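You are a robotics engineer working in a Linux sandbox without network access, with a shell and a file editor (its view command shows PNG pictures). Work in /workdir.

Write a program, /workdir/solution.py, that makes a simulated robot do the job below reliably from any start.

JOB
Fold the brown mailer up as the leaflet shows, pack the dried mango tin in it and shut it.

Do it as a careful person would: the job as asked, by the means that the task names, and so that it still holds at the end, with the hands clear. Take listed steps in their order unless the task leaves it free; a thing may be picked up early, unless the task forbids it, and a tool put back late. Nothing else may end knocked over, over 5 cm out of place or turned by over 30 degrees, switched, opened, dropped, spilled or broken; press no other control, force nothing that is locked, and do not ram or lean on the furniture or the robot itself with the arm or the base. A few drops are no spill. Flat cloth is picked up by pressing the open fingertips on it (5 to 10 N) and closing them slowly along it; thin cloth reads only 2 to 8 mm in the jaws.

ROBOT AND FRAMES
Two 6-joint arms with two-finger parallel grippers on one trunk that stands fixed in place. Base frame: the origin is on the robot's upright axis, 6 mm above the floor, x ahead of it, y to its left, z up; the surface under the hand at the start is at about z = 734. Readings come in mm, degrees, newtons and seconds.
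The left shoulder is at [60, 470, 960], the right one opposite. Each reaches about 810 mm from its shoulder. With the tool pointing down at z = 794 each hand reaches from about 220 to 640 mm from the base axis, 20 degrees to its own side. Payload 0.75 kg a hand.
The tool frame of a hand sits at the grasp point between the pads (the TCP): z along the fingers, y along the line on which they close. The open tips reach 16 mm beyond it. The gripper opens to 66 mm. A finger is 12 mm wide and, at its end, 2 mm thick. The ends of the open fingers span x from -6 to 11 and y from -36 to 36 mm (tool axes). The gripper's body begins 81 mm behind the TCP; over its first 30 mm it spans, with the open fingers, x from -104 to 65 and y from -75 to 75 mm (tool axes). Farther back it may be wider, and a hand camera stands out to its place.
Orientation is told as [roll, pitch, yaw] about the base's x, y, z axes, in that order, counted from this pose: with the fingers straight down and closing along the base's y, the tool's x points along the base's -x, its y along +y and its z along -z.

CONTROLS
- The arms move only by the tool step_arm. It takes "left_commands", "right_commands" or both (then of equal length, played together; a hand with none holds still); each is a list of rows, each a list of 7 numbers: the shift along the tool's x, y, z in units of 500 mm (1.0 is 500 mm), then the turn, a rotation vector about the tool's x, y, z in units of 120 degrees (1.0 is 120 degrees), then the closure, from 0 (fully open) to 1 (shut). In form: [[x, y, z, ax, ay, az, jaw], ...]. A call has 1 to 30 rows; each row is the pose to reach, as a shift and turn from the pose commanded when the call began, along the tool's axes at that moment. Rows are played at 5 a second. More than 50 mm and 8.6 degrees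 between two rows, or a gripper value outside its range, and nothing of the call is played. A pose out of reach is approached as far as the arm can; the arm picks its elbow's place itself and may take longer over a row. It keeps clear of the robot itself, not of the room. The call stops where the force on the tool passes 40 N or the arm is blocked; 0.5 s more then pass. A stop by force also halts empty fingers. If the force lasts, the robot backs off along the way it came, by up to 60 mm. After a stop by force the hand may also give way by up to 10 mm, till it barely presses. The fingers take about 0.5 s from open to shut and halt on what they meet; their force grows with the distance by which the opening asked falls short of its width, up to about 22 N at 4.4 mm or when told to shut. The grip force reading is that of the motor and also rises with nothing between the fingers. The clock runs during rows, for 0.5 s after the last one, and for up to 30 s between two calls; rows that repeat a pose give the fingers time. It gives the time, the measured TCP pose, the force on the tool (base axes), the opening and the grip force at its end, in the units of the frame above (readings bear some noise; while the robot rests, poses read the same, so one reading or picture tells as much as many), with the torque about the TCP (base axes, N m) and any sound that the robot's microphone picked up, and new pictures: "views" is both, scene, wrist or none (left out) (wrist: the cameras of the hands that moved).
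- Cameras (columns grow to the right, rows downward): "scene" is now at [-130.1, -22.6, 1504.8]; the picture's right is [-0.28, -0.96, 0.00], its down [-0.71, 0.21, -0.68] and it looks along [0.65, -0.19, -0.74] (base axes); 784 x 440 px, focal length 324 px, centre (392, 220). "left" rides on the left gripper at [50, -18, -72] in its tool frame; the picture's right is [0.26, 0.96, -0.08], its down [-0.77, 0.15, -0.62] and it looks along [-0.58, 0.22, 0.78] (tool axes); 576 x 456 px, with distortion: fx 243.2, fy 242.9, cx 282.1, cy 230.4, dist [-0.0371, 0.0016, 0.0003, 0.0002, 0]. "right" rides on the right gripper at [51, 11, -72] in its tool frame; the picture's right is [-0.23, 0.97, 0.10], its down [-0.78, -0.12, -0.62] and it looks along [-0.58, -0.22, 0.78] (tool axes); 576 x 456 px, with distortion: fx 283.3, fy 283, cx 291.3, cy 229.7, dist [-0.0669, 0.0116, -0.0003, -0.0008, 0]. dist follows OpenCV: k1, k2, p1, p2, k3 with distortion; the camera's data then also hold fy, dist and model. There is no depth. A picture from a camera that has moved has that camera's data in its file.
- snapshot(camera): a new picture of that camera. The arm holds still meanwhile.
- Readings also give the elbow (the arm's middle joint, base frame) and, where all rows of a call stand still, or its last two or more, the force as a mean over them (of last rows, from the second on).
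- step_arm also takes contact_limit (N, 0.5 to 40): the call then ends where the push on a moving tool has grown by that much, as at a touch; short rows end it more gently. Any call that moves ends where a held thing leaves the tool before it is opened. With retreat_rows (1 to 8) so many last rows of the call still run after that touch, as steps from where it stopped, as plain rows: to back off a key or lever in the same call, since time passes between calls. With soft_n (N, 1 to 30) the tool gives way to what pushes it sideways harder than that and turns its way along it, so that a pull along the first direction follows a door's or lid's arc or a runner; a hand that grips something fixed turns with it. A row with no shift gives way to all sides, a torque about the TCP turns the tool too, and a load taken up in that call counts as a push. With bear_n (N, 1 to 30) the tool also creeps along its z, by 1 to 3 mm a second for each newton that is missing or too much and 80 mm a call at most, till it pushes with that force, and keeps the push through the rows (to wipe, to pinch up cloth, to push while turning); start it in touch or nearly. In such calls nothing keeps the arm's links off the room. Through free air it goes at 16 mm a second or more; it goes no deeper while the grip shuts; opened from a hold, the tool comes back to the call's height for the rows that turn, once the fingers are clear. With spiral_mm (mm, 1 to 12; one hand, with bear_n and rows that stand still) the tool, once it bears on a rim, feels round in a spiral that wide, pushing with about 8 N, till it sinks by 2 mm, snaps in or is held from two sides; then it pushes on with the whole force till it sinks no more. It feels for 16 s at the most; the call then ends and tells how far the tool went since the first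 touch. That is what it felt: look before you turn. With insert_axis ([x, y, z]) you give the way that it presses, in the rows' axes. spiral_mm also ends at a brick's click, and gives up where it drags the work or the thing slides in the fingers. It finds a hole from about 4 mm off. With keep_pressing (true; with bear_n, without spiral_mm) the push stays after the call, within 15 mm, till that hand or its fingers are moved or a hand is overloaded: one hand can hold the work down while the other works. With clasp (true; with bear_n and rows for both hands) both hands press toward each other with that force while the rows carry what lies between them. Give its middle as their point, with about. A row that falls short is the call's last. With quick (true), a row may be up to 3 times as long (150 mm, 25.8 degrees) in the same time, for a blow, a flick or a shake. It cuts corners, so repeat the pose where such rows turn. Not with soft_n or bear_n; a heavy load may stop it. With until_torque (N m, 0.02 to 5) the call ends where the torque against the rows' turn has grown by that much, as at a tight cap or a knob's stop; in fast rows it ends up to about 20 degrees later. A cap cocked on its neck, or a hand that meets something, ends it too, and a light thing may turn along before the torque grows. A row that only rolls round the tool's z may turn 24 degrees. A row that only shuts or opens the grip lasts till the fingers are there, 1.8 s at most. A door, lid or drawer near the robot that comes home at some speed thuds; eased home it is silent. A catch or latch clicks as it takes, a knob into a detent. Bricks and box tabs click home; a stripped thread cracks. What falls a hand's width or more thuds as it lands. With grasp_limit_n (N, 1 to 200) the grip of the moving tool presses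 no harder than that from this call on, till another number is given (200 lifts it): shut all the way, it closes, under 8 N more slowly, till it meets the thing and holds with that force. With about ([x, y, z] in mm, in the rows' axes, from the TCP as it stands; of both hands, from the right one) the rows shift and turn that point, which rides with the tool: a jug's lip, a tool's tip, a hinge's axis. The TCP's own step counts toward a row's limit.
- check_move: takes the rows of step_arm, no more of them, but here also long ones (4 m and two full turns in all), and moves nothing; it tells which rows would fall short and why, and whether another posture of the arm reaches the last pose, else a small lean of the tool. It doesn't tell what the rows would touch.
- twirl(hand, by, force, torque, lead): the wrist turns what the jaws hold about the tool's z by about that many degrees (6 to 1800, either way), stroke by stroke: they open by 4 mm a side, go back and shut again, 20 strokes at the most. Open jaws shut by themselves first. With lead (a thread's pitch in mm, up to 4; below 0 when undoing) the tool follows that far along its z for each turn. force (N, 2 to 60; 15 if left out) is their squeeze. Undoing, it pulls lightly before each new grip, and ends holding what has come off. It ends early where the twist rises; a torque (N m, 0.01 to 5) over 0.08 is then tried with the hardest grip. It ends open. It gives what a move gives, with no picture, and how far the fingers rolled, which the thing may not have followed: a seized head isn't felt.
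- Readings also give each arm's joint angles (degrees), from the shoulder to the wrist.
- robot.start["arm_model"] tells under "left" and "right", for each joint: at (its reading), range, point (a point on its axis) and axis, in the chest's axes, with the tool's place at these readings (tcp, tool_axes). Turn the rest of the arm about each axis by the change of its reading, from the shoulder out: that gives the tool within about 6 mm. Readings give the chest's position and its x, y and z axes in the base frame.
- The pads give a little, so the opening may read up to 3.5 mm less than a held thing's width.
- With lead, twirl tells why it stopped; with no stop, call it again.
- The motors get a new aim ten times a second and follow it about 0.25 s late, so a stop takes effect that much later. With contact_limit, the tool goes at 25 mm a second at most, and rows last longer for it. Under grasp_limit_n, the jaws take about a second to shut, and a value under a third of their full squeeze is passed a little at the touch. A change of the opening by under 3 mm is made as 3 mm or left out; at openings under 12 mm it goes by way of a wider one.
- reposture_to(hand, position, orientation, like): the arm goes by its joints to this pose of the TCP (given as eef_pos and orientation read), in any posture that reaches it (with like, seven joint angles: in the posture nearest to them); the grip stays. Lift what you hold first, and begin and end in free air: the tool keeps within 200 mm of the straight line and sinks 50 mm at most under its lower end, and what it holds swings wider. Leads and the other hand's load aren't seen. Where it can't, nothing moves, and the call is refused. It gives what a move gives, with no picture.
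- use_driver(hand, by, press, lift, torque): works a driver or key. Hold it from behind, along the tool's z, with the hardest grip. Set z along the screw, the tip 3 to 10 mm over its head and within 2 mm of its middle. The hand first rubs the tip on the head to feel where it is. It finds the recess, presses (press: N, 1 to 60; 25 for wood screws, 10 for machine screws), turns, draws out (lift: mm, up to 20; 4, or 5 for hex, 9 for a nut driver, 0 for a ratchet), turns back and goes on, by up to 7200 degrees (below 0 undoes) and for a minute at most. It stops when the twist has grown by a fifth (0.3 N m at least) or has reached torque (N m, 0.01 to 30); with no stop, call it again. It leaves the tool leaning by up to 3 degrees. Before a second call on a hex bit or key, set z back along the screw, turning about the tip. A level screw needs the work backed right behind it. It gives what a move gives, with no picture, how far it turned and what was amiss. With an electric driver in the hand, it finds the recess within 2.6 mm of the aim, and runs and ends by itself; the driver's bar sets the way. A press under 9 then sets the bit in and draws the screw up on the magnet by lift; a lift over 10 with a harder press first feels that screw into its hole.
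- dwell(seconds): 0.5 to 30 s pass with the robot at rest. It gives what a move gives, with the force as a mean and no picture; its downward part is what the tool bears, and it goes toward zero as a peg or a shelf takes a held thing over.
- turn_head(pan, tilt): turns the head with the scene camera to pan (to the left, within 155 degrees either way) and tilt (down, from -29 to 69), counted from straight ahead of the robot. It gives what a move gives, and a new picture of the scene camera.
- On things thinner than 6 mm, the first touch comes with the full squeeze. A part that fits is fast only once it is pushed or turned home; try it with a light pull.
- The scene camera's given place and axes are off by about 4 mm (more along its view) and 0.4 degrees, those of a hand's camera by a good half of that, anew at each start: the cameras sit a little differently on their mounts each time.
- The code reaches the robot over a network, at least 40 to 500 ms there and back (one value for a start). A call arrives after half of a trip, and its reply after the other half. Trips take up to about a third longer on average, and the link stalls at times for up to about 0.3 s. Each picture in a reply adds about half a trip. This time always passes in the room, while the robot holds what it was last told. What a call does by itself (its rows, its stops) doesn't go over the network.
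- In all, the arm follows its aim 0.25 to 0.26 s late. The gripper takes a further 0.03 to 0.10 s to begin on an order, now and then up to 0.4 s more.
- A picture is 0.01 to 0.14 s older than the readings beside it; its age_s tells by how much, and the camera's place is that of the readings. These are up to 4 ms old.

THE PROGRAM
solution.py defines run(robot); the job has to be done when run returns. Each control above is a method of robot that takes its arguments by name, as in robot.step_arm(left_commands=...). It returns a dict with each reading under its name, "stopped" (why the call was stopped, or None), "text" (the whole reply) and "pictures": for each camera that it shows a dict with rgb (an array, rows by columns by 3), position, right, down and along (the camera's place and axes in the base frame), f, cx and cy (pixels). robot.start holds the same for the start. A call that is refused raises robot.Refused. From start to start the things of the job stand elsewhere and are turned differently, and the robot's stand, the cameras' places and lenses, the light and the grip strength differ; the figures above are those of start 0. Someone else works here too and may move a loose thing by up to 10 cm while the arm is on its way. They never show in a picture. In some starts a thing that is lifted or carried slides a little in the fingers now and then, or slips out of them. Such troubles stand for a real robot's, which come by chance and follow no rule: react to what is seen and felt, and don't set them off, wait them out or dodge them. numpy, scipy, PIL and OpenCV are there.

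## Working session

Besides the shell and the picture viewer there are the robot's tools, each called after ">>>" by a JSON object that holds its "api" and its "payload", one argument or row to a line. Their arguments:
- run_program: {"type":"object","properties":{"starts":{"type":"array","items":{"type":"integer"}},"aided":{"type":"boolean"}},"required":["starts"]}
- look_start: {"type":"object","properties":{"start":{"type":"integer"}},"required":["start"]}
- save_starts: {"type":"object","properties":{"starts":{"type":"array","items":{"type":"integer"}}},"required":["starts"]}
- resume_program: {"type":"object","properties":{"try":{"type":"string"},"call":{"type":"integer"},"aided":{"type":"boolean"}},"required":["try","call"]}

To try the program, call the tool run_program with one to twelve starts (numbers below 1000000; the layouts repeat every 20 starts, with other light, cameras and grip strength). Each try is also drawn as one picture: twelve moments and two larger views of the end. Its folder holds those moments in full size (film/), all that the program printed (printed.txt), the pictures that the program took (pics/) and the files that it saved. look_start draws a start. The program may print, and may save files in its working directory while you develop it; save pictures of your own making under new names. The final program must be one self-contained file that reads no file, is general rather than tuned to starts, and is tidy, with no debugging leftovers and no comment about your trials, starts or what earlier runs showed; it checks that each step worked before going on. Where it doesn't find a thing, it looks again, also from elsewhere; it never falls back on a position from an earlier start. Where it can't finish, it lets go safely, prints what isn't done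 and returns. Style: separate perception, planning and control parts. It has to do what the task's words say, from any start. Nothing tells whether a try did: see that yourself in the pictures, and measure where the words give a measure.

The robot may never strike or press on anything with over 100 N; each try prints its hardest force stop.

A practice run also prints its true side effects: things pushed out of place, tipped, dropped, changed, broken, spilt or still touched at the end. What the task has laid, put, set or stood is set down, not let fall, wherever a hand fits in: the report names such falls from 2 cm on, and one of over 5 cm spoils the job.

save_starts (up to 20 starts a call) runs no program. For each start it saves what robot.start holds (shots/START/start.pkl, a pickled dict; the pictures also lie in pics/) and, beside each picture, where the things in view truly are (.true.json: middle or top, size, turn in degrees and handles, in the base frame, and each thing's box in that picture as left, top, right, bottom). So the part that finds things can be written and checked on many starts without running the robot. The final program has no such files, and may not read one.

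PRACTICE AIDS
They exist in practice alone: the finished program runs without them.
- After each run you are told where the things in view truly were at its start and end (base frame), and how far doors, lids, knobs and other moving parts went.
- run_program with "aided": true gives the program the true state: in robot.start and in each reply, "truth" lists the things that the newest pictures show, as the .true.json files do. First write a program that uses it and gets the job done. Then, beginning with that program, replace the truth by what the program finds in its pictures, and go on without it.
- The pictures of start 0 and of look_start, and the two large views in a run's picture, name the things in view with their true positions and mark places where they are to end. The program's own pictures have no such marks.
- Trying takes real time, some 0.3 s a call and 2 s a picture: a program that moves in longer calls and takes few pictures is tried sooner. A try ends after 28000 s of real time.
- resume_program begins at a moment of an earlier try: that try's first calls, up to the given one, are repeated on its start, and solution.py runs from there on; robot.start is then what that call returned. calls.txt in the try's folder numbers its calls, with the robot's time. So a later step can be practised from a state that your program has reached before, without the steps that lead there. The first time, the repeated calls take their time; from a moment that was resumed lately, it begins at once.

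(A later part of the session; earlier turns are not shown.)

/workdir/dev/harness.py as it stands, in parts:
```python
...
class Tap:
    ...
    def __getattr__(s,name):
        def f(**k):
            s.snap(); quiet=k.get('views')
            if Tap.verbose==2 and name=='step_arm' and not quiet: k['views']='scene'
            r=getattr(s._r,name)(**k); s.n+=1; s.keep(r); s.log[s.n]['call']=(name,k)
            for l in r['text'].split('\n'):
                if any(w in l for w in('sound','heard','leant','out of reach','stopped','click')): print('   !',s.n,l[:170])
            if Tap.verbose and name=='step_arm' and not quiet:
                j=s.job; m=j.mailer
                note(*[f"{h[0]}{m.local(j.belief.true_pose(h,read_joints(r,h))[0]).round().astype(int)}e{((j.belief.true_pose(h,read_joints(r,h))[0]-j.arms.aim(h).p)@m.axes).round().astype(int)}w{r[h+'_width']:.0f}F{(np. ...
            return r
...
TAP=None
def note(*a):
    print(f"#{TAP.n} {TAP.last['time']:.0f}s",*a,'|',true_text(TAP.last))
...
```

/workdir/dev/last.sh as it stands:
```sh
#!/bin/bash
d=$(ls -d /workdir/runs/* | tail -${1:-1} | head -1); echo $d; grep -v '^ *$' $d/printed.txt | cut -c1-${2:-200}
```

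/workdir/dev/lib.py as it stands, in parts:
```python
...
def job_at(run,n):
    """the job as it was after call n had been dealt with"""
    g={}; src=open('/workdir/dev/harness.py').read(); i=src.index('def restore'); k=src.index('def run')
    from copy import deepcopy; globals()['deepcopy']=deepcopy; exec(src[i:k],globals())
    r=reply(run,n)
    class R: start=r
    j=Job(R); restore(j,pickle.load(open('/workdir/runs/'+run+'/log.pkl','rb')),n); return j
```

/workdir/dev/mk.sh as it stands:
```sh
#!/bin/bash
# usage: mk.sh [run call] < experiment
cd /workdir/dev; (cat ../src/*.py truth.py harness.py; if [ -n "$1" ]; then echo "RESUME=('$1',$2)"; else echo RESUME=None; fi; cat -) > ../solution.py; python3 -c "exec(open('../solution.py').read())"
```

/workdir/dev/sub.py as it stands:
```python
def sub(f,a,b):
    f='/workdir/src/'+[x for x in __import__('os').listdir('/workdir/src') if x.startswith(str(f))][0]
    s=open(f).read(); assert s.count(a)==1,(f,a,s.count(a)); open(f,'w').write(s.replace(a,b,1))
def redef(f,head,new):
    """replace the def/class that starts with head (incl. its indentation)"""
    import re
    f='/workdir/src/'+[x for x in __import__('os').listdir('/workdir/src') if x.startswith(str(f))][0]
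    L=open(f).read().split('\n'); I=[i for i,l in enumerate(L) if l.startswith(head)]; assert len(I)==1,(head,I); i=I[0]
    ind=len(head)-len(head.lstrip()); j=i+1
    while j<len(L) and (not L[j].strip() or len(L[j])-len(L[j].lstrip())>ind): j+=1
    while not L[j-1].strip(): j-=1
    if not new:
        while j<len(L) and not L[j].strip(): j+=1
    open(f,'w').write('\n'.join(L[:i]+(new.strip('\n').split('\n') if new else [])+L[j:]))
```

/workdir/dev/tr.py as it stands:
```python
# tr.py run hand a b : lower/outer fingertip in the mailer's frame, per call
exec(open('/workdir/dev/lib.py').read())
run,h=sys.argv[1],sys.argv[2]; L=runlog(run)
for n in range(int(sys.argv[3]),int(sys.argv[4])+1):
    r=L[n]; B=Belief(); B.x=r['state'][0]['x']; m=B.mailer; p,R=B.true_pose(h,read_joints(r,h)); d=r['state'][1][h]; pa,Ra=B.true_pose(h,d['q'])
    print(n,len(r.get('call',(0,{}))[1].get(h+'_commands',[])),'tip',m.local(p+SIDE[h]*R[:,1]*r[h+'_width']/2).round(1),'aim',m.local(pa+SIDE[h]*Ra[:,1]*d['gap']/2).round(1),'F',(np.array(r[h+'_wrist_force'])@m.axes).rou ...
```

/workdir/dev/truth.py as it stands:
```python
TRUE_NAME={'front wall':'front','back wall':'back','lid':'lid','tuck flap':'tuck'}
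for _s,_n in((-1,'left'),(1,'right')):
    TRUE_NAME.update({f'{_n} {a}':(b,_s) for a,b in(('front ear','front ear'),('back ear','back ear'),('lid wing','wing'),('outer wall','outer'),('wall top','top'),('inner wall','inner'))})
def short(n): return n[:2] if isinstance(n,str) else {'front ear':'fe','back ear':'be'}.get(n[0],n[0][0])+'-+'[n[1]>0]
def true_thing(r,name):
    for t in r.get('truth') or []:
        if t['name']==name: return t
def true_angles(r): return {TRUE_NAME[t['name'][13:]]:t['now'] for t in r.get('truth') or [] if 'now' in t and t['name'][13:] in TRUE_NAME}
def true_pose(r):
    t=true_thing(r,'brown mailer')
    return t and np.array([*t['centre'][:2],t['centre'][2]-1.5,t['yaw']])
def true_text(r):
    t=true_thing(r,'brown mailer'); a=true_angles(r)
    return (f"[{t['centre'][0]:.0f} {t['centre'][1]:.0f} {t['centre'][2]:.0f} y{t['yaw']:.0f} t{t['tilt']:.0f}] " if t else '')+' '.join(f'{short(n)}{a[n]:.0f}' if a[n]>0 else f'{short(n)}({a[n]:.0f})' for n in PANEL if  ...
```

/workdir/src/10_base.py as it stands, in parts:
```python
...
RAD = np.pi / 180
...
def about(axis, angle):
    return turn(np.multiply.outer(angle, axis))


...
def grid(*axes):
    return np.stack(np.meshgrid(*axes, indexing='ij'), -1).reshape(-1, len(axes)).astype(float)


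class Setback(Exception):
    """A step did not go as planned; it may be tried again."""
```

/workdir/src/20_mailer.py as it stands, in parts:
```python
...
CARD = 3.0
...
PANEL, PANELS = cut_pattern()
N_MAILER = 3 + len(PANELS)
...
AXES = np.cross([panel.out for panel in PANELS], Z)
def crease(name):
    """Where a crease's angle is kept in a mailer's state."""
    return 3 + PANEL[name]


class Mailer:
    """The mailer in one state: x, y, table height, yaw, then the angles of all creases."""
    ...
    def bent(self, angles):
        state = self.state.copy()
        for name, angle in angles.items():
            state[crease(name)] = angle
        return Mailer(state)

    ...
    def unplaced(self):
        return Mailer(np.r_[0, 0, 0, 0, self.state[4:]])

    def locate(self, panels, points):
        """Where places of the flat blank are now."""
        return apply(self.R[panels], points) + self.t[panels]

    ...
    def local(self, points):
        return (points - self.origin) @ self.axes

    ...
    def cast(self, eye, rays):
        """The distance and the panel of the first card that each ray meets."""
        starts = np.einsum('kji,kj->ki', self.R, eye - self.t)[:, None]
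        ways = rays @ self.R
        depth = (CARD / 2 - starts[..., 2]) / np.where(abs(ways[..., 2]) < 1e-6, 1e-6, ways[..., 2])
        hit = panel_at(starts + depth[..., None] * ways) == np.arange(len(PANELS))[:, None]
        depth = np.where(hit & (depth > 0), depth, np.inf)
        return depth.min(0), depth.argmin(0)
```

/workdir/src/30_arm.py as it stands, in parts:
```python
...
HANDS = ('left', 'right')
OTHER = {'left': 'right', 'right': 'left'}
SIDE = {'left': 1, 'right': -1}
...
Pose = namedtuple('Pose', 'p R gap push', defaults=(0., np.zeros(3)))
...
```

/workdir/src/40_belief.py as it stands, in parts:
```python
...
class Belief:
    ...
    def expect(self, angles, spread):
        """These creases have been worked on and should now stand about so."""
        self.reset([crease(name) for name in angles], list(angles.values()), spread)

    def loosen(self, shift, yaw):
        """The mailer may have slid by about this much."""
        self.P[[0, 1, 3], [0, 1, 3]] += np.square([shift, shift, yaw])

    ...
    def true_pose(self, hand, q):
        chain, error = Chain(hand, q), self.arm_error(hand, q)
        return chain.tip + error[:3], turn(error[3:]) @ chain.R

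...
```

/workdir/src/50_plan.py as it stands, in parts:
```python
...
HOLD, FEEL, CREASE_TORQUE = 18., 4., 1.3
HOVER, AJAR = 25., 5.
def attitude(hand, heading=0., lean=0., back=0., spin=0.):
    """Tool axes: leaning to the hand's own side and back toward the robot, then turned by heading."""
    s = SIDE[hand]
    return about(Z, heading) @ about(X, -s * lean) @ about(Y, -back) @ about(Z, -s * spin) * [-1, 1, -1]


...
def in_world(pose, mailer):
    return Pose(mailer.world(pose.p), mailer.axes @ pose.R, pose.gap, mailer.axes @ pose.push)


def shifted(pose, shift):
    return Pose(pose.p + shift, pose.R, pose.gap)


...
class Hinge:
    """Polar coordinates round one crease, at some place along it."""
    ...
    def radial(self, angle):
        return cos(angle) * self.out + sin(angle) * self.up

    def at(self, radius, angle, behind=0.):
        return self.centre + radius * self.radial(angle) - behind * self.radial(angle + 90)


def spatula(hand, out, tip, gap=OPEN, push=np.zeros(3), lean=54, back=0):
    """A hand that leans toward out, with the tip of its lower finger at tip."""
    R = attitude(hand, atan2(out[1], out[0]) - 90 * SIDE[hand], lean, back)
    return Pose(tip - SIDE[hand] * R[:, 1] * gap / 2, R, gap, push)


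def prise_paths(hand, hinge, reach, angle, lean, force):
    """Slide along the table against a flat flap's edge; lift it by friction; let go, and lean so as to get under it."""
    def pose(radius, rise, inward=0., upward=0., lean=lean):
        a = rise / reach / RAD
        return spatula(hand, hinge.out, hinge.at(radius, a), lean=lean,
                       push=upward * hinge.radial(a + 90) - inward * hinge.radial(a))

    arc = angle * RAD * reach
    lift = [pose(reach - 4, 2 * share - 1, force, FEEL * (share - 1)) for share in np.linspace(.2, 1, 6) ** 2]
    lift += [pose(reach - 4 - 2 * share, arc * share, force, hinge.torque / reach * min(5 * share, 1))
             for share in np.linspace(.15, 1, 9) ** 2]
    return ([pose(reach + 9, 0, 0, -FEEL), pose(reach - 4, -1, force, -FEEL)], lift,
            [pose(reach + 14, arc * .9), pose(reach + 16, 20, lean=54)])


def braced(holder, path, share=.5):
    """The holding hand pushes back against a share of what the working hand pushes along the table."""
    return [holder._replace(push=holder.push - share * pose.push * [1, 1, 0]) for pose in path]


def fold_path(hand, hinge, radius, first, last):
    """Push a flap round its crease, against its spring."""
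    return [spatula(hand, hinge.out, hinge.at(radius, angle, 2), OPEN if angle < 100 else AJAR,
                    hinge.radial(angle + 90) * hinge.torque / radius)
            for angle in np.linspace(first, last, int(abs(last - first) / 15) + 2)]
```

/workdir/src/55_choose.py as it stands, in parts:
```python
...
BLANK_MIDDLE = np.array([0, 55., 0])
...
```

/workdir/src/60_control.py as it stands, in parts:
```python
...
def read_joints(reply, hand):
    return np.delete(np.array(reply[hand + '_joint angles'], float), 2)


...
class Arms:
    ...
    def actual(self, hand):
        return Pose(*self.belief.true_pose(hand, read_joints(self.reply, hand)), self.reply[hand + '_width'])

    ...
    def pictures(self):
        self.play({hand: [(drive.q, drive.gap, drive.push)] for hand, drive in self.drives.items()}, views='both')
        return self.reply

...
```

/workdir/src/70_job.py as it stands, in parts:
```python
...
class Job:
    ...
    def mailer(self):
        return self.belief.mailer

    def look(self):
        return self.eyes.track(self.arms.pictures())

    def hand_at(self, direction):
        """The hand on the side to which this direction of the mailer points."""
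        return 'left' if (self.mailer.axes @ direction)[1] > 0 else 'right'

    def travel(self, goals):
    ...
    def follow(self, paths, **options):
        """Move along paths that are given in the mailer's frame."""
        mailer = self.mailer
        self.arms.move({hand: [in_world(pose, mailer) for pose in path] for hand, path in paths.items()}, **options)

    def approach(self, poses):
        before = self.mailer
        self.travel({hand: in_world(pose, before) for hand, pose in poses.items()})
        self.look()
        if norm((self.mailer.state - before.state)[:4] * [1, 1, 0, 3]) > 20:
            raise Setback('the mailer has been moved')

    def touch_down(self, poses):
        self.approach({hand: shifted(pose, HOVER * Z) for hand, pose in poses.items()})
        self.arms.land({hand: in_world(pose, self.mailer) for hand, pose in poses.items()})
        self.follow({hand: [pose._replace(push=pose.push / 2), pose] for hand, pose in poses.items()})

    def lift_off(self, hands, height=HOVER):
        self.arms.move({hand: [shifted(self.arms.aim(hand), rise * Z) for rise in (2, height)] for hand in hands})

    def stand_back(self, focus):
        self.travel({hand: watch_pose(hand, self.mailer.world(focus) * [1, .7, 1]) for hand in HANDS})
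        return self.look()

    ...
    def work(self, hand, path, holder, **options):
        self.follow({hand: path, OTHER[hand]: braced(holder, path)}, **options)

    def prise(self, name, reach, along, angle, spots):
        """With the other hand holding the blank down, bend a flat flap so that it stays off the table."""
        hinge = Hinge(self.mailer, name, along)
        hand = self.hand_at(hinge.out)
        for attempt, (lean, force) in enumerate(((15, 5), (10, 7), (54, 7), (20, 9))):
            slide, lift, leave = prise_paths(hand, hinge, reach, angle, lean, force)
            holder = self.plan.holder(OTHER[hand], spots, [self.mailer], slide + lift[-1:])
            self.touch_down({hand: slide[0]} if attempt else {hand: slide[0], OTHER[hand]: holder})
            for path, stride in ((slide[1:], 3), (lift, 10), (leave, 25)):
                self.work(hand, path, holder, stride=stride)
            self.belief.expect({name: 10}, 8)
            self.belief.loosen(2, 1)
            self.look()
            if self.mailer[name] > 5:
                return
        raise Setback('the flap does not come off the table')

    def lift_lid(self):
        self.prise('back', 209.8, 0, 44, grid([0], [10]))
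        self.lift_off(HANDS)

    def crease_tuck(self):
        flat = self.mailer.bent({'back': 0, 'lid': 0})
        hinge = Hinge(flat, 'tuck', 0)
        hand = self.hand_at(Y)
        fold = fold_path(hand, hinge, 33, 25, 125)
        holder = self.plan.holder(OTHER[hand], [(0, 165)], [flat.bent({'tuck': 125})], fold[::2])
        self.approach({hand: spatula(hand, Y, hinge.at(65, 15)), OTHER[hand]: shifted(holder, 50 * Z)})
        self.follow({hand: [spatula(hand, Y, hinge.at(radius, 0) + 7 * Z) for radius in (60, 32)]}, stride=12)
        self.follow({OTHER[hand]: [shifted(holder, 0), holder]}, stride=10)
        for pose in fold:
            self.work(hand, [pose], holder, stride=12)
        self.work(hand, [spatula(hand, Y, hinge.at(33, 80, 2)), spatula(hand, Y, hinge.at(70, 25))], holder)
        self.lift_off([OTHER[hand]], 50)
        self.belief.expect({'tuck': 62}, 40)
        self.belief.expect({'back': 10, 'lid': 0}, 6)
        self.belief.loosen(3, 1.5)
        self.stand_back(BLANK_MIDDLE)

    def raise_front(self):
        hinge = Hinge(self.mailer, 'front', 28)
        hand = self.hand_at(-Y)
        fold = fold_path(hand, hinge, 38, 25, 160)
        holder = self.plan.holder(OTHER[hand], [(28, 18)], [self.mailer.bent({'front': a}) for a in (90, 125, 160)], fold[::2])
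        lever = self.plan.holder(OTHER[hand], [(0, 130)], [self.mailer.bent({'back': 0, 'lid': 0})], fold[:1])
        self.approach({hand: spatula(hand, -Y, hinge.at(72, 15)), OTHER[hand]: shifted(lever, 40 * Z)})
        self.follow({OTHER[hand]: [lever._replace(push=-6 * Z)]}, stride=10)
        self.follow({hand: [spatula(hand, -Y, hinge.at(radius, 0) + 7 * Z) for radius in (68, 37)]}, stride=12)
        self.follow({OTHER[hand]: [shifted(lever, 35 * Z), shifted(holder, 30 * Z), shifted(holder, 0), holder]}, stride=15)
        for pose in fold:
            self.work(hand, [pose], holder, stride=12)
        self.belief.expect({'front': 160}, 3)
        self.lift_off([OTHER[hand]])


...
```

```bash
cd /workdir; python3 - <<'E'
exec(open('/workdir/dev/sub.py').read())
sub(50,'def braced','''def chain_path(hand, mailer, angles):
    """Push under the end of the lid, which bends nearly as far as the back wall does."""
    hinge, path = Hinge(mailer, 'back', 14), []
    for angle in angles:
        lid = Hinge(mailer.bent({'back': angle}), 'lid', 14)
        bend = min(.85 * angle, 40)
        path.append(spatula(hand, Y, lid.at(95, bend, 4), AJAR, lid.radial(bend + 90) * hinge.torque / 140))
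    return [spatula(hand, Y, hinge.at(radius, 0) + 4 * Z, AJAR) for radius in (195, 153)] + path


def braced''')
sub(70,'((15, 5), (10, 7), (54, 7), (20, 9))','((10, 7), (15, 7), (54, 7), (20, 9))')
sub(70,'''        for pose in fold:
            self.work(hand, [pose], holder, stride=12)
        self.work(hand, [spatula''','''        self.work(hand, fold, holder, stride=12)
        self.work(hand, [spatula''')
sub(70,'''    def raise_front(self):''','''    def bend_back(self):
        hand = self.hand_at(Y)
        path = chain_path(hand, self.mailer, range(10, 48, 9))
        holder = self.plan.holder(OTHER[hand], [(14, 10)], [self.mailer.bent({'back': 46, 'lid': 40})], path[-1:])
        self.travel({hand: in_world(shifted(path[0], HOVER * Z), self.mailer)})
        self.touch_down({OTHER[hand]: holder})
        self.work(hand, path, holder, stride=15)
        self.work(hand, [shifted(pose, 0) for pose in path[:2:-1]] + [shifted(path[3], 60 * Y)], holder)
        self.lift_off([OTHER[hand]])
        self.belief.expect({'back': 17, 'lid': 15}, 8)
        self.belief.loosen(3, 1.5)
        self.stand_back(BLANK_MIDDLE)

    def raise_front(self):''')
sub(70,'''        lever = self.plan.holder(OTHER[hand], [(0, 130)], [self.mailer.bent({'back': 0, 'lid': 0})], fold[:1])
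        self.approach({hand: spatula(hand, -Y, hinge.at(72, 15)), OTHER[hand]: shifted(lever, 40 * Z)})
        self.follow({OTHER[hand]: [lever._replace(push=-6 * Z)]}, stride=10)
''','''        lever = lever_path(OTHER[hand], self.mailer)
        self.approach({hand: spatula(hand, -Y, hinge.at(80, 15)), OTHER[hand]: lever[0]})
        self.follow({OTHER[hand]: lever}, stride=12)
''')
sub(70,'''        self.follow({OTHER[hand]: [shifted(lever, 35 * Z), shifted(holder, 30 * Z), shifted(holder, 0), holder]}, stride=15)
''','''        self.follow({OTHER[hand]: lever[::-1]})
        self.travel({OTHER[hand]: in_world(shifted(holder, 30 * Z), self.mailer)})
        self.follow({OTHER[hand]: [shifted(holder, 0), holder]}, stride=10)
''')
sub(50,'def braced','''def lever_path(hand, mailer):
    """Press the raised lid down by its far wing, which tips the floor and the front wall up."""
    side, own = int(np.sign(mailer.axes[0, 0])), mailer.unplaced()
    path = [Pose(own.bent({name: own[name] * share for name in ('back', 'lid')})
                 .locate(PANEL['wing', side], [100 * side, 184, CARD + 4]), attitude(hand, -mailer.yaw, 30), AJAR)
            for share in (1, .6, .3, 0)]
    return [shifted(path[0], HOVER * (Z - Y / 2))] + path


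def braced''')
s=open('dev/harness.py').read()
i=s.index("                note(*[f"); k=s.index("\n",i)
s=s[:i]+"""                def one(h):
                    p,R=j.belief.true_pose(h,read_joints(r,h)); w=r[h+'_width']; I=lambda v:','.join(str(int(round(x))) for x in v)
                    return f"{h[0]}({I(m.local(p+SIDE[h]*R[:,1]*w/2))})w{w:.0f} F({I(np.array(r[h+'_wrist_force'])@m.axes)})"
                note(*[one(h) for h in HANDS if h+'_commands' in k])"""+s[k:]
open('dev/harness.py','w').write(s)
E
cat > dev/e_back.py <<'E'
def main(j):
    Tap.verbose=1; j.bend_back(); Tap.verbose=2; j.raise_front()
    self=j
    if true_angles(TAP.last)['front']<100: return
    front, back = Hinge(self.mailer, 'front', 28), Hinge(self.mailer, 'back', 14)
    a, b = self.hand_at(front.out), self.hand_at(back.out)
    path=chain_path(b,self.mailer,range(10,65,9))
    self.travel({b: in_world(shifted(path[0],25*Z), self.mailer)})
    self.follow({b:path},stride=15)
    for r, angle in ((110, 90), (75, 92), (42, 90)):
        self.follow({b: [spatula(b, back.out, back.at(r, angle), AJAR,back.radial(angle+90)*back.torque/r)]}, stride=15)
    fold = fold_path(b, back, 42, 100, 160)
    for pose in fold:
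        self.follow({b: [pose]}, stride=12)
    self.arms.pictures()
    self.follow({b: [spatula(b, back.out, back.at(38, 110, 3), AJAR), spatula(b, back.out, back.at(60, 35), AJAR), spatula(b, back.out, back.at(130, 20), AJAR)]})
    self.follow({a: [spatula(a, front.out, front.at(38, 110, 3), AJAR), spatula(a, front.out, front.at(70, 45), AJAR)]})
    self.belief.expect({'front': 88, 'back': 88, 'lid': -20}, 15)
    self.belief.expect({'tuck': 60}, 10)
    self.belief.loosen(3, 1.5)
    self.stand_back(0 * X)
E
dev/mk.sh 040_start0 54 < dev/e_back.py
```

```text
(no output)
```

>>> {"api": "resume_program", "payload": {
  "try": "040_start0",
  "call": 54,
  "aided": true
}}

```text
start 0: the program ran to its end; ended at 185 s after 29 calls; force stops 0; side effects: none; picture: runs/041_start0/film.png
truly, at the start (base frame, mm): brown mailer middle [366.0, 130.0, 735.0], turned 48.0 degrees; dried mango tin middle [428.0, -286.0, 751.0], turned -156.0 degrees; brown mailer inside top [363.0, 133.0, 737.0], turned 48.0 degrees; brown mailer right outer wall middle [444.0, 217.0, 735.0], turned to -0.0 degrees (shut 90.0, open 0.0); brown mailer right wall top middle [464.0, 240.0, 735.0], turned to 0.0 degrees (shut 90.0, open 0.0); brown mailer right back ear middle [380.0, 268.0, 735.0], turned to 0.0 degrees (shut 90.0, open 0.0); brown mailer right inner wall middle [484.0, 261.0, 735.0], turned to 0.0 degrees (shut 90.0, open 0.0); brown mailer right front ear middle [501.0, 159.0, 735.0], turned to -0.0 degrees (shut 90.0, open 0.0); brown mailer back wall middle [304.0, 185.0, 735.0], turned to -0.0 degrees (shut 90.0, open 0.0); brown mailer front wall middle [427.0, 75.0, 735.0], turned to 0.0 degrees (shut 90.0, open 0.0); brown mailer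 right lid wing middle [308.0, 314.0, 735.0], turned to 0.0 degrees (shut 90.0, open 0.0); brown mailer lid middle [243.0, 240.0, 735.0], turned to -0.0 degrees (shut 90.0, open 0.0); brown mailer left front ear middle [351.0, -8.0, 735.0], turned to -0.0 degrees (shut 90.0, open 0.0); brown mailer left outer wall middle [287.0, 42.0, 735.0], turned to -0.0 degrees (shut 90.0, open 0.0); brown mailer left back ear middle [230.0, 101.0, 735.0], turned to 0.0 degrees (shut 90.0, open 0.0); brown mailer left inner wall middle [247.0, -2.0, 735.0], turned to 0.0 degrees (shut 90.0, open 0.0)
truly, at the end (base frame, mm): brown mailer middle [400.0, -47.0, 735.0], turned 12.0 degrees; dried mango tin middle [504.0, -368.0, 751.0], turned -156.0 degrees; brown mailer inside top [399.0, -43.0, 737.0], turned 12.0 degrees; brown mailer front wall middle [417.0, -128.0, 735.0], turned to 0.0 degrees (shut 90.0, open 0.0); brown mailer back wall middle [383.0, 34.0, 739.0], turned to 8.5 degrees (shut 90.0, open 0.0); brown mailer right outer wall middle [515.0, -24.0, 735.0], turned to 0.1 degrees (shut 90.0, open 0.0); brown mailer right back ear middle [494.0, 55.0, 739.0], turned to 0.1 degrees (shut 90.0, open 0.0); brown mailer right front ear middle [527.0, -105.0, 735.0], turned to 0.1 degrees (shut 90.0, open 0.0); brown mailer right wall top middle [545.0, -18.0, 735.0], turned to -0.1 degrees (shut 90.0, open 0.0); brown mailer lid middle [367.0, 112.0, 755.0], turned to 4.0 degrees (shut 90.0, open 0.0); brown mailer left outer wall middle [285.0, -71.0, 735.0], turned to 0.2 degrees (shut 90.0, open 0.0); brown mailer left front ear middle [307.0, -150.0, 735.0], turned to 0.0 degrees (shut 90.0, open 0.0); brown mailer right inner wall middle [573.0, -12.0, 735.0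], turned to -0.1 degrees (shut 90.0, open 0.0); brown mailer right lid wing middle [464.0, 133.0, 755.0], turned to -0.7 degrees (shut 90.0, open 0.0); brown mailer left back ear middle [274.0, 10.0, 739.0], turned to 0.2 degrees (shut 90.0, open 0.0); brown mailer left wall top middle [256.0, -77.0, 735.0], turned to -0.0 degrees (shut 90.0, open 0.0)
truly, parts that move: brown mailer right outer wall turns from 90 (shut) to 0 (open) degrees: -0 at the start, -0 to 0.1 on the way, 0.1 at the end; brown mailer right wall top turns from 90 (shut) to 0 (open) degrees: 0 at the start, -0.1 to 0 on the way, -0.1 at the end; brown mailer right back ear turns from 90 (shut) to 0 (open) degrees: 0 at the start, 0 to 0.1 on the way, 0.1 at the end; brown mailer right inner wall turns from 90 (shut) to 0 (open) degrees: 0 at the start, -0.1 to 0 on the way, -0.1 at the end; brown mailer right front ear turns from 90 (shut) to 0 (open) degrees: -0 at the start, -0 to 0.1 on the way, 0.1 at the end; brown mailer back wall turns from 90 (shut) to 0 (open) degrees: -0 at the start, -0 to 59 on the way, 8.5 at the end; brown mailer front wall turns from 90 (shut) to 0 (open) degrees: 0 at the start, 0 to 0 on the way, 0 at the end; brown mailer right lid wing turns from 90 (shut) to 0 (open) degrees: 0 at the start, -0.7 to 0.1 on the way, -0.7 at the end
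```

```bash
cd /workdir; dev/last.sh
```

```text
/workdir/runs/041_start0
#55 128s l(16,250,32)w5 F(-3,2,4) | [399 -46 735 y12 t0] ba5 li4 tu65
#56 131s r(13,9,28)w0 F(-4,-3,3) | [399 -46 735 y12 t0] ba5 li4 tu65
#57 132s look q0.83 [391 -49 736 y12] ba8 tu66 | [399 -46 735 y12 t0] ba5 li4 tu65
#58 134s r(15,12,4)w0 F(-5,-3,7) | [400 -44 735 y12 t0] ba5 li4 tu65
#59 136s r(16,11,4)w0 F(4,4,19) | [400 -44 735 y12 t0] ba5 li4 tu65
#60 141s l(15,107,133)w5 F(-3,7,2) r(15,8,3)w0 F(0,-3,21) | [400 -47 735 y12 t0] ba59 li19 tu65
#61 144s l(15,243,74)w5 F(3,-4,-5) r(16,8,4)w0 F(-2,-2,25) | [400 -47 735 y12 t0] ba24 li7 tu65
#62 146s r(16,11,29)w0 F(5,3,-5) | [400 -47 735 y12 t0] ba24 li7 tu65
#63 149s l(-16,282,147)w66 F(0,1,-5) r(-109,-147,150)w66 F(5,3,-2) | [400 -47 735 y12 t0] ba24 li7 tu65
#64 150s look q0.85 [392 -50 736 y11] ba26 li5 tu66 | [400 -47 735 y12 t0] ba24 li7 tu65
#65 154s l(99,156,92)w5 F(-5,4,2) r(28,-133,22)w66 F(-5,0,3) | [400 -47 735 y12 t0] ba24 li7 tu65
#66 155s look q0.84 [393 -50 736 y11] ba26 li6 tu66 | [400 -47 735 y12 t0] ba24 li7 tu65
#67 159s l(100,184,6)w5 F(-1,1,2) | [400 -46 736 y12 t1] tu65
#68 161s r(28,-91,8)w66 F(-5,-1,3) | [400 -46 736 y12 t1] tu65
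#69 163s l(100,155,93)w5 F(2,-2,-4) | [400 -46 735 y12 t0] ba8 li4 tu65
#70 166s l(30,18,34)w0 F(0,-2,2) | [400 -46 735 y12 t0] ba8 li4
#71 169s l(29,19,4)w0 F(1,-2,22) | [400 -47 735 y12 t0] ba8 li4
#72 170s l(30,19,4)w0 F(-1,5,17) r(27,-79,23)w66 F(2,0,-5) | [400 -47 735 y12 t0] ba8 li4
#73 172s l(30,19,4)w0 F(1,0,15) r(23,-70,28)w66 F(1,0,-4) | [400 -47 735 y12 t0] ba8 li4
#74 173s l(30,19,4)w0 F(1,0,15) r(22,-62,35)w66 F(4,0,-5) | [400 -47 735 y12 t0] ba8 li4
#75 174s l(30,19,4)w0 F(-1,7,12) r(19,-53,39)w66 F(1,0,-4) | [400 -47 735 y12 t0] ba8 li4
#76 175s l(30,19,4)w0 F(1,2,10) r(20,-48,41)w65 F(-2,-2,-4) | [400 -47 735 y12 t0] ba8 li4
#77 176s l(30,19,4)w0 F(-1,5,13) r(22,-47,39)w65 F(-6,-6,2) | [400 -47 735 y12 t0] ba8 li4
#78 178s l(29,19,4)w0 F(1,0,11) r(15,-29,37)w5 F(-3,-1,3) | [400 -47 735 y12 t0] ba8 li4
#79 179s l(29,19,4)w0 F(0,1,12) r(14,-22,34)w5 F(-5,-2,3) | [400 -47 735 y12 t0] ba8 li4
#80 180s l(30,19,4)w0 F(0,1,16) r(15,-18,27)w5 F(-5,-2,3) | [400 -47 735 y12 t0] ba8 li4
#81 182s l(30,19,4)w0 F(-2,6,18) r(17,-16,19)w5 F(-5,-2,3) | [400 -47 735 y12 t0] ba8 li4
#82 183s l(30,19,4)w0 F(0,0,22) r(20,-16,10)w5 F(-5,-2,4) | [400 -47 735 y12 t0] ba8 li4
#83 185s l(29,17,25)w0 F(4,-10,-5) | [400 -47 735 y12 t0] ba8 li4
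```

```bash
cd /workdir; dev/mk.sh 036_start0 21 <<'E'
def main(j):
    for name,reach,along,spot in (('tuck',47.3,0,(0,160)),('front',54.8,28,(28,18))):
        h=Hinge(j.mailer,name,along); a=j.hand_at(h.out); b=OTHER[a]
        def S(r,z,down,ff,lean):
            th=z/reach/RAD; return spatula(a,h.out,h.at(r,th),push=-down*Z-ff*h.radial(th),lean=lean)
        holder=j.plan.holder(b,[spot],[j.mailer.bent({name:x}) for x in (90,125)],[S(reach+8,0,0,0,54),S(reach,20,0,0,-10)])
        j.touch_down({a:S(reach+9,0,4,0,12),b:holder})
        def tip():
            p=j.arms.actual(a); t=j.mailer.local(p.p+SIDE[a]*p.R[:,1]*p.gap/2)-h.centre; th=true_angles(TAP.last)[name]
            return th,t@h.radial(th)-reach,t@h.radial(th+90)
        for mode,ff,inter in (('roll',6,4),('roll',2,2),('keep' if name=='front' else 'soft',6 if name=='front' else 2,4 if name=='front' else 2)):
            j.follow({a:[S(reach+9,8,0,0,12),S(reach+9,-1,4,0,12)]},stride=6)
            j.follow({a:[S(reach-4,-1,4,5,12)]},stride=4)
            out=['in %.1f/%.1f/%.1f'%tip()]
            j.follow({a:[S(reach-4,-1+2*s,4*(1-s),5,12) for s in np.linspace(0,1,7)[1:]**2]+[S(reach-4,2,0,5,12)]+[S(reach-inter,z,0,ff,12) for z in (3,4.5,6,7)]},stride=6)
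            out.append('up %.1f/%.1f/%.1f'%tip())
            seq=[(7,L) for L in range(17,56,5)] if mode=='roll' else [(z,12-(z-7)/reach/RAD*(mode=='keep')) for z in range(9,28,2)]
            for z,L in seq:
                j.follow({a:[S(reach-inter,z,0,ff,L)]},twist=2); t=tip(); out.append('L%d:%.1f/%.1f/%.1f'%(L,*t))
                if t[0]<1.5 and t[1]<-4: break
            print(name,mode,ff,*out)
            j.follow({a:[S(reach+9,12,0,0,L)]},stride=10)
            if true_angles(TAP.last)[name]>2: j.belief.expect({name:10},8)
            j.belief.loosen(2,1); j.look()
        j.lift_off(HANDS); j.stand_back(BLANK_MIDDLE)
E
```

```text
(no output)
```

>>> {"api": "resume_program", "payload": {
  "try": "036_start0",
  "call": 21,
  "aided": true
}}

```text
start 0: the program ran to its end; ended at 175 s after 69 calls; force stops 0; side effects: none; picture: runs/042_start0/film.png
truly, at the start (base frame, mm): brown mailer middle [366.0, 130.0, 735.0], turned 48.0 degrees; dried mango tin middle [428.0, -286.0, 751.0], turned -156.0 degrees; brown mailer inside top [363.0, 133.0, 737.0], turned 48.0 degrees; brown mailer right outer wall middle [444.0, 217.0, 735.0], turned to -0.0 degrees (shut 90.0, open 0.0); brown mailer right wall top middle [464.0, 240.0, 735.0], turned to 0.0 degrees (shut 90.0, open 0.0); brown mailer right back ear middle [380.0, 268.0, 735.0], turned to 0.0 degrees (shut 90.0, open 0.0); brown mailer right inner wall middle [484.0, 261.0, 735.0], turned to 0.0 degrees (shut 90.0, open 0.0); brown mailer right front ear middle [501.0, 159.0, 735.0], turned to -0.0 degrees (shut 90.0, open 0.0); brown mailer back wall middle [304.0, 185.0, 735.0], turned to -0.0 degrees (shut 90.0, open 0.0); brown mailer front wall middle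 [427.0, 75.0, 735.0], turned to 0.0 degrees (shut 90.0, open 0.0); brown mailer right lid wing middle [308.0, 314.0, 735.0], turned to 0.0 degrees (shut 90.0, open 0.0); brown mailer lid middle [243.0, 240.0, 735.0], turned to -0.0 degrees (shut 90.0, open 0.0); brown mailer left front ear middle [351.0, -8.0, 735.0], turned to -0.0 degrees (shut 90.0, open 0.0); brown mailer left outer wall middle [287.0, 42.0, 735.0], turned to -0.0 degrees (shut 90.0, open 0.0); brown mailer left back ear middle [230.0, 101.0, 735.0], turned to 0.0 degrees (shut 90.0, open 0.0); brown mailer left inner wall middle [247.0, -2.0, 735.0], turned to 0.0 degrees (shut 90.0, open 0.0)
truly, at the end (base frame, mm): brown mailer middle [401.0, -40.0, 735.0], turned 14.0 degrees; dried mango tin middle [504.0, -368.0, 751.0], turned -156.0 degrees; brown mailer inside top [400.0, -37.0, 737.0], turned 14.0 degrees; brown mailer left front ear middle [312.0, -147.0, 735.0], turned to 0.0 degrees (shut 90.0, open 0.0); brown mailer tuck flap middle [342.0, 194.0, 735.0], turned to 0.0 degrees (shut 90.0, open 0.0); brown mailer lid middle [361.0, 119.0, 735.0], turned to 0.0 degrees (shut 90.0, open 0.0); brown mailer left wall top middle [258.0, -76.0, 735.0], turned to -0.0 degrees (shut 90.0, open 0.0); brown mailer left outer wall middle [287.0, -69.0, 735.0], turned to 0.1 degrees (shut 90.0, open 0.0); brown mailer left lid wing middle [265.0, 96.0, 735.0], turned to 0.2 degrees (shut 90.0, open 0.0); brown mailer left inner wall middle [229.0, -83.0, 735.0], turned to -0.0 degrees (shut 90.0, open 0.0); brown mailer front wall middle [421.0, -121.0, 735.0], turned to 0.0 degrees (shut 90.0, open 0.0); brown mailer right lid wing middle [456.0, 144.0, 735.0], turned to 0.1 degrees (shut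 90.0, open 0.0); brown mailer back wall middle [380.0, 40.0, 735.0], turned to -0.0 degrees (shut 90.0, open 0.0); brown mailer left back ear middle [272.0, 12.0, 735.0], turned to 0.2 degrees (shut 90.0, open 0.0); brown mailer right back ear middle [490.0, 66.0, 735.0], turned to 0.1 degrees (shut 90.0, open 0.0); brown mailer right front ear middle [529.0, -93.0, 735.0], turned to 0.0 degrees (shut 90.0, open 0.0)
truly, parts that move: brown mailer right outer wall turns from 90 (shut) to 0 (open) degrees: -0 at the start, -0 to 0.1 on the way, 0.1 at the end; brown mailer right wall top turns from 90 (shut) to 0 (open) degrees: 0 at the start, 0 to 0 on the way, -0 at the end; brown mailer right back ear turns from 90 (shut) to 0 (open) degrees: 0 at the start, 0 to 0.1 on the way, 0.1 at the end; brown mailer right inner wall turns from 90 (shut) to 0 (open) degrees: 0 at the start, 0 to 0 on the way, -0 at the end; brown mailer right front ear turns from 90 (shut) to 0 (open) degrees: -0 at the start, -0 to -0 on the way, 0 at the end; brown mailer back wall turns from 90 (shut) to 0 (open) degrees: -0 at the start, -0 to -0 on the way, -0 at the end; brown mailer front wall turns from 90 (shut) to 0 (open) degrees: 0 at the start, 0 to 10.9 on the way, 0 at the end; brown mailer right lid wing turns from 90 (shut) to 0 (open) degrees: 0 at the start, 0 to 0.1 on the way, 0.1 at the end
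```

```bash
cd /workdir; dev/last.sh 1 400 | grep -v look
```

```text
/workdir/runs/042_start0
tuck roll 6 in 0.0/2.6/-0.9 up 0.0/0.8/1.0 L17:0.0/-15.3/11.7
tuck roll 2 in 0.0/0.5/-1.4 up 0.0/0.5/5.7 L17:0.0/-7.3/10.1
tuck soft 2 in 0.0/-0.4/-0.7 up 0.0/0.9/5.9 L12:0.0/-3.3/11.5 L12:0.0/-4.9/13.5
front roll 6 in -0.0/-0.1/-0.4 up 1.5/-0.2/-0.3 L17:2.4/-0.9/-0.4 L22:3.0/-1.0/-0.4 L27:2.9/-0.9/0.1 L32:3.1/-1.5/0.0 L37:3.6/-1.3/1.2 L42:3.0/-1.5/0.7 L47:2.9/-2.0/0.8 L52:3.9/-1.6/1.5
front roll 2 in 1.0/-1.1/-1.5 up 4.7/-0.5/-2.0 L17:4.6/-0.9/-1.7 L22:4.2/-1.0/-1.6 L27:4.1/-0.5/-1.7 L32:4.8/-0.8/-1.5 L37:5.3/-1.0/-1.1 L42:5.7/-0.2/-2.3 L47:6.2/-0.8/-1.7 L52:6.7/-0.8/-2.2
front keep 6 in 0.1/-0.9/-0.7 up 1.1/-1.1/-1.2 L9:4.7/-1.1/-1.4 L7:7.9/-1.3/-0.4 L5:8.9/-1.9/-0.9 L3:10.9/-1.5/-0.4 L1:0.0/-28.8/14.0
```

```bash
cd /workdir; python3 dev/tr.py 042_start0 left 24 43 | sed 's/  */ /g' | cut -c1-110; python3 dev/tr.py 042_start0 right 50 54 | sed 's/  */ /g' | cut -c1-110;python3 dev/tr.py 042_start0 right 77 84 | sed 's/  */ /g' | cut -c1-110
```

```text
24 4 tip [ 3.1 275. 1.6] aim [ -0. 275.2 -1.5] F [-3. 5. 6.] q5 24 [401 -39 735 y13 t0] 
25 6 tip [ -0.2 277.5 1.3] aim [ 0. 275.3 2. ] F [-0. 0. 8.] q5 24 [401 -39 735 y13 t0] 
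26 4 tip [ -0.7 276. 1. ] aim [ 0. 275.3 0.8] F [ 0. -0. 10.] q5 24 [401 -39 735 y13 t0] 
27 4 tip [ 1.7 268.9 1.1] aim [ 0. 262.3 1. ] F [-5. 16. 15.] q5 25 [401 -39 735 y13 t0] 
28 11 tip [ 3.4 267.1 2.9] aim [ 0. 261.8 8.3] F [ 4. 7. -14.] q5 26 [401 -40 735 y13 t0] 
29 3 tip [ -0.7 251. 13.6] aim [ 0. 261.8 8.3] F [ 3. -5. -4.] q5 21 [401 -40 735 y13 t0] 
30 2 tip [ 2.5 270.2 18.5] aim [ 0. 273.4 16.1] F [ 4. -5. -5.] q5 21 [401 -40 735 y13 t0] 
31 1 tip [ 1. 270.8 18. ] aim [ -1.1 273.4 15.9] F [ 3. -5. -4.] q5 21 [401 -40 735 y13 t0] 
32 4 tip [ -1.2 278.4 1.1] aim [ 0. 275.3 0.8] F [-2. 4. 13.] q5 24 [401 -40 735 y13 t0] 
33 4 tip [ 1.6 266.8 0.6] aim [ 0. 262.3 1. ] F [-6. 17. 11.] q5 25 [401 -40 735 y13 t0] 
34 11 tip [ 2.8 266.8 7.7] aim [ 0. 263.8 8.6] F [ 3. 2. -8.] q5 26 [401 -40 735 y13 t0] 
35 3 tip [ 1.9 259. 12. ] aim [ 0. 263.8 8.6] F [ 4. -5. -4.] q5 21 [401 -40 735 y13 t0] 
36 2 tip [ 3.1 271.3 19.2] aim [ 0. 273.4 16.1] F [ 3. -5. -4.] q5 21 [401 -40 735 y13 t0] 
37 1 tip [ 3.1 271.4 19.2] aim [ 0. 273.5 16.1] F [ 3. -5. -5.] q5 21 [401 -40 735 y13 t0] 
38 4 tip [ 0. 277.5 0.8] aim [ 0. 275.3 0.8] F [-2. 3. 10.] q5 24 [401 -40 735 y13 t0] 
39 4 tip [ 1.7 265.9 1.2] aim [ 0. 262.3 1. ] F [-5. 18. 7.] q5 25 [401 -40 735 y13 t0] 
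40 11 tip [ 2.2 267.2 7.9] aim [ 0. 263.8 8.6] F [ 3. 2. -8.] q5 26 [401 -40 735 y13 t0] 
41 1 tip [ 1.9 263. 13.5] aim [ 0. 263.4 10.5] F [-0. 2. -5.] q5 26 [401 -40 735 y13 t0] 
42 1 tip [ 1.4 261.3 15.4] aim [ 0. 263. 12.4] F [ 0. 1. -5.] q5 26 [401 -40 735 y13 t0] 
43 2 tip [ 2.5 270.5 18.9] aim [ 0. 273.4 16.1] F [ 4. -5. -4.] q5 26 [401 -40 735 y13 t0] 
50 4 tip [ 27. -116.9 0.9] aim [ 28. -120.2 -2.1] F [-9. -4. 10.] q5 51 [402 -43 735 y14 t0] 
51 6 tip [ 27.7 -117.2 1.3] aim [ 28. -120.3 1.5] F [-2. -1. 7.] q5 51 [401 -42 735 y14 t0] 
52 4 tip [ 25.4 -117.3 0.5] aim [ 28. -120.3 0.3] F [-3. -2. 15.] q5 51 [401 -42 735 y14 t0] 
53 4 tip [ 27.5 -111.2 1.1] aim [ 28. -107.3 0.6] F [-10. -12. 12.] q5 52 [401 -42 735 y14 t0] 
54 11 tip [ 28.3 -111.1 2.7] aim [ 28. -106.9 8. ] F [ 0. -8. -5.] q5 52 [401 -42 735 y14 t0] 
77 1 tip [ 27.6 -116.7 15.2] aim [ 27.9 -118.6 15.4] F [ 7. 1. -6.] q5 58 [401 -41 735 y14 t0] 
78 8 tip [ 23.4 -118.9 0.8] aim [ 28. -120.3 0.3] F [-8. -4. 14.] q5 52 [401 -41 735 y14 t0] 
79 4 tip [ 26.7 -110.4 0.9] aim [ 28. -107.3 0.6] F [ -9. -12. 10.] q5 52 [401 -41 735 y14 t0] 
80 11 tip [ 26.6 -110.2 1.3] aim [ 28. -106.9 8. ] F [ 0. -7. -5.] q5 53 [401 -41 735 y14 t0] 
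81 2 tip [ 26.5 -110.1 4.5] aim [ 28. -106.6 9.8] F [ -5. -10. -0.] q5 54 [401 -41 735 y14 t0] fr5
82 2 tip [ 27.2 -109.6 8.5] aim [ 28. -106.3 11.6] F [ -9. -11. -0.] q5 56 [401 -41 735 y14 t0] fr8
83 2 tip [ 26.4 -108.9 8.8] aim [ 28. -105.9 13.4] F [ -9. -11. 0.] q5 58 [401 -41 735 y14 t0] fr9
84 2 tip [ 26.4 -108.9 11.2] aim [ 28. -105.4 15.2] F [ -8. -12. -0.] q5 59 [401 -41 735 y14 t0] fr11
```

```bash
cd /workdir; python3 - <<'E'
exec(open('/workdir/dev/sub.py').read())
redef(50,'def lever_path','')
redef(70,'    def bend_back','')
redef(50,'def prise_paths','''
def prise_paths(hand, name, point, normal, angle, lean, force):
    """Slide along the table against an edge of the flat blank; lift it by friction about a crease; let go."""
    hinge = Hinge(FLAT, name, 0)
    arm = np.r_[point, CARD / 2] - hinge.centre
    lever = arm @ hinge.out

    def pose(beyond, rise, inward=0., upward=0., lean=lean):
        R = about(AXES[PANEL[name]], rise / lever / RAD)
        return spatula(hand, normal, hinge.centre + R @ (arm + beyond * normal), lean=lean,
                       push=R @ (upward * Z - inward * normal))

    arc = angle * RAD * lever
    lift = [pose(-5, 2 * share - 1, force, FEEL * (share - 1)) for share in np.linspace(.2, 1, 6) ** 2]
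    lift += [pose(-5 - 2 * share, arc * share, force, hinge.torque / lever * min(4 * share, 1))
             for share in np.linspace(np.sqrt(2.5 / arc), 1, 9) ** 2]
    return [pose(9, 0, 0, -FEEL), pose(-5, -1, force, -FEEL)], lift, [pose(14, arc * .9), pose(16, 22, lean=54)]


def corner_path(hand, side):
    """Get under a raised front ear, slide to its root and lift the front wall there."""
    hinge = Hinge(FLAT, 'front', 95 * side)
    path = [spatula(hand, -Y, np.array([u * side, v, z]), push=push) for u, v, z, push in (
        (126, -116, 3, 0 * Y), (126, -93, 3, Y), (122, -93, 8, Y + Z), (95, -101, 4, 2 * (Y + Z - side * X)))]
    path += [spatula(hand, -Y, hinge.at(44, angle), push=5 * hinge.radial(angle + 90) + Y - 2 * side * X)
             for angle in (10, 22, 35)]
    return path + [spatula(hand, -Y, hinge.at(75, 20))]
''')
sub(20,'''        return depth.min(0), depth.argmin(0)
''','''        return depth.min(0), depth.argmin(0)


FLAT = Mailer(np.zeros(N_MAILER))
''')
sub(50,'''"""Push under the end of the lid, which bends nearly as far as the back wall does."""''','''"""Raise the back wall by pushing under the end of the lid, which gives a little at its own crease."""''')
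sub(50,'bend = min(.85 * angle, 40)','bend = min(.6 * angle, 20)')
redef(70,'    def prise','''
    def prise(self, name, point, normal, angle, spots):
        """With the other hand holding the blank down, bend a flat flap so that it stays off the table."""
        hand = self.hand_at(normal)
        for attempt, (lean, force) in enumerate(((12, 6), (18, 8), (54, 7), (8, 10))):
            slide, lift, leave = prise_paths(hand, name, point, normal, angle, lean, force)
            holder = self.plan.holder(OTHER[hand], spots, [self.mailer], slide + lift[-1:])
            self.touch_down({hand: slide[0]} if attempt else {hand: slide[0], OTHER[hand]: holder})
            for path, stride in ((slide[1:], 3), (lift, 10), (leave, 25)):
                self.work(hand, path, holder, stride=stride)
            self.belief.expect({name: 10}, 8)
            self.belief.loosen(2, 1)
            self.look()
            if self.mailer[name] > 5:
                return holder
        raise Setback('the flap does not come off the table')
''')
sub(70,"self.prise('back', 209.8, 0, 44, grid([0], [10]))","self.prise('back', (0, 266.3), Y, 44, [(0, 10)])")
redef(70,'    def raise_front','''
    def lift_front(self):
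        side = int(np.sign(self.mailer.axes[0, 0]))
        holder = self.prise(('front ear', side), (131 * side, -97.3), np.array([.45 * side, -.89, 0]), 35, [(75 * side, 15)])
        hand = self.hand_at(-Y)
        for pose in corner_path(hand, side):
            self.work(hand, [pose], holder, stride=8)
        self.lift_off([OTHER[hand]])
        self.belief.expect({'front': 10, ('front ear', side): 15}, 10)

    def raise_front(self):
        hinge = Hinge(self.mailer, 'front', 28)
        hand = self.hand_at(-Y)
        fold = fold_path(hand, hinge, 38, 45, 160)
        entry = [spatula(hand, -Y, hinge.at(radius, 0) + 2.5 * Z) for radius in (68, 46)] + fold_path(hand, hinge, 45, 12, 26)
        holder = self.plan.holder(OTHER[hand], [(28, 18)], [self.mailer.bent({'front': a}) for a in (90, 125, 160)], fold[::2])
        self.travel({hand: in_world(shifted(entry[0], 12 * Z), self.mailer)})
        self.touch_down({OTHER[hand]: holder})
        for pose in entry + fold:
            self.work(hand, [pose], holder, stride=12)
        self.belief.expect({'front': 160}, 3)
        self.lift_off([OTHER[hand]])
''')
s=open('dev/e_back.py').read().replace("j.bend_back(); Tap.verbose=2; j.raise_front()","j.lift_front(); j.raise_front(); Tap.verbose=2"); open('dev/e_back.py','w').write(s)
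s=open('dev/harness.py').read().replace("if h+'_commands' in k])","if h+'_commands' in k and (r[h+'_width']>1 or OTHER[h]+'_commands' not in k)])"); open('dev/harness.py','w').write(s)
E
dev/mk.sh 040_start0 54 < dev/e_back.py
```

```text
(no output)
```

>>> {"api": "resume_program", "payload": {
  "try": "040_start0",
  "call": 54,
  "aided": true
}}

```text
start 0: the program ran to its end; ended at 124 s after 0 calls; force stops 0; side effects: none; picture: runs/043_start0/film.png
truly, at the start (base frame, mm): brown mailer middle [366.0, 130.0, 735.0], turned 48.0 degrees; dried mango tin middle [428.0, -286.0, 751.0], turned -156.0 degrees; brown mailer inside top [363.0, 133.0, 737.0], turned 48.0 degrees; brown mailer right outer wall middle [444.0, 217.0, 735.0], turned to -0.0 degrees (shut 90.0, open 0.0); brown mailer right wall top middle [464.0, 240.0, 735.0], turned to 0.0 degrees (shut 90.0, open 0.0); brown mailer right back ear middle [380.0, 268.0, 735.0], turned to 0.0 degrees (shut 90.0, open 0.0); brown mailer right inner wall middle [484.0, 261.0, 735.0], turned to 0.0 degrees (shut 90.0, open 0.0); brown mailer right front ear middle [501.0, 159.0, 735.0], turned to -0.0 degrees (shut 90.0, open 0.0); brown mailer back wall middle [304.0, 185.0, 735.0], turned to -0.0 degrees (shut 90.0, open 0.0); brown mailer front wall middle [427.0, 75.0, 735.0], turned to 0.0 degrees (shut 90.0, open 0.0); brown mailer right lid wing middle [308.0, 314.0, 735.0], turned to 0.0 degrees (shut 90.0, open 0.0); brown mailer lid middle [243.0, 240.0, 735.0], turned to -0.0 degrees (shut 90.0, open 0.0); brown mailer left front ear middle [351.0, -8.0, 735.0], turned to -0.0 degrees (shut 90.0, open 0.0); brown mailer left outer wall middle [287.0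, 42.0, 735.0], turned to -0.0 degrees (shut 90.0, open 0.0); brown mailer left back ear middle [230.0, 101.0, 735.0], turned to 0.0 degrees (shut 90.0, open 0.0); brown mailer left inner wall middle [247.0, -2.0, 735.0], turned to 0.0 degrees (shut 90.0, open 0.0)
truly, at the end (base frame, mm): brown mailer middle [399.0, -46.0, 735.0], turned 12.0 degrees; dried mango tin middle [504.0, -368.0, 751.0], turned -156.0 degrees; brown mailer inside top [398.0, -42.0, 737.0], turned 12.0 degrees; brown mailer tuck flap middle [350.0, 173.0, 779.0], turned to 64.8 degrees (shut 90.0, open 0.0); brown mailer left front ear middle [307.0, -150.0, 735.0], turned to 0.0 degrees (shut 90.0, open 0.0); brown mailer lid middle [364.0, 114.0, 748.0], turned to 4.0 degrees (shut 90.0, open 0.0); brown mailer left lid wing middle [267.0, 94.0, 748.0], turned to 0.2 degrees (shut 90.0, open 0.0); brown mailer left outer wall middle [284.0, -71.0, 735.0], turned to 0.2 degrees (shut 90.0, open 0.0); brown mailer left wall top middle [255.0, -78.0, 735.0], turned to -0.0 degrees (shut 90.0, open 0.0); brown mailer left inner wall middle [226.0, -84.0, 735.0], turned to -0.0 degrees (shut 90.0, open 0.0); brown mailer front wall middle [417.0, -127.0, 735.0], turned to 0.0 degrees (shut 90.0, open 0.0); brown mailer right lid wing middle [460.0, 136.0, 748.0], turned to 0.1 degrees (shut 90.0, open 0.0); brown mailer back wall middle [381.0, 35.0, 737.0], turned to 4.9 degrees (shut 90.0, open 0.0); brown mailer left back ear middle [272.0, 10.0, 737.0], turned to 0.2 degrees (shut 90.0, open 0.0); brown mailer right back ear middle [491.0, 58.0, 737.0], turned to 0.1 degrees (shut 90.0, open 0.0); brown mailer right front ear middle [526.0, -101.0, 735.0], turned to 0.0 degrees (shut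 90.0, open 0.0)
truly, parts that move: brown mailer right outer wall turns from 90 (shut) to 0 (open) degrees: -0 at the start, -0 to -0 on the way, -0 at the end; brown mailer right wall top turns from 90 (shut) to 0 (open) degrees: 0 at the start, 0 to 0 on the way, 0 at the end; brown mailer right back ear turns from 90 (shut) to 0 (open) degrees: 0 at the start, 0 to 0.1 on the way, 0.1 at the end; brown mailer right inner wall turns from 90 (shut) to 0 (open) degrees: 0 at the start, 0 to 0 on the way, 0 at the end; brown mailer right front ear turns from 90 (shut) to 0 (open) degrees: -0 at the start, -0 to -0 on the way, 0 at the end; brown mailer back wall turns from 90 (shut) to 0 (open) degrees: -0 at the start, -0 to 4.9 on the way, 4.9 at the end; brown mailer front wall turns from 90 (shut) to 0 (open) degrees: 0 at the start, 0 to 0 on the way, 0 at the end; brown mailer right lid wing turns from 90 (shut) to 0 (open) degrees: 0 at the start, 0 to 0.1 on the way, 0.1 at the end
```

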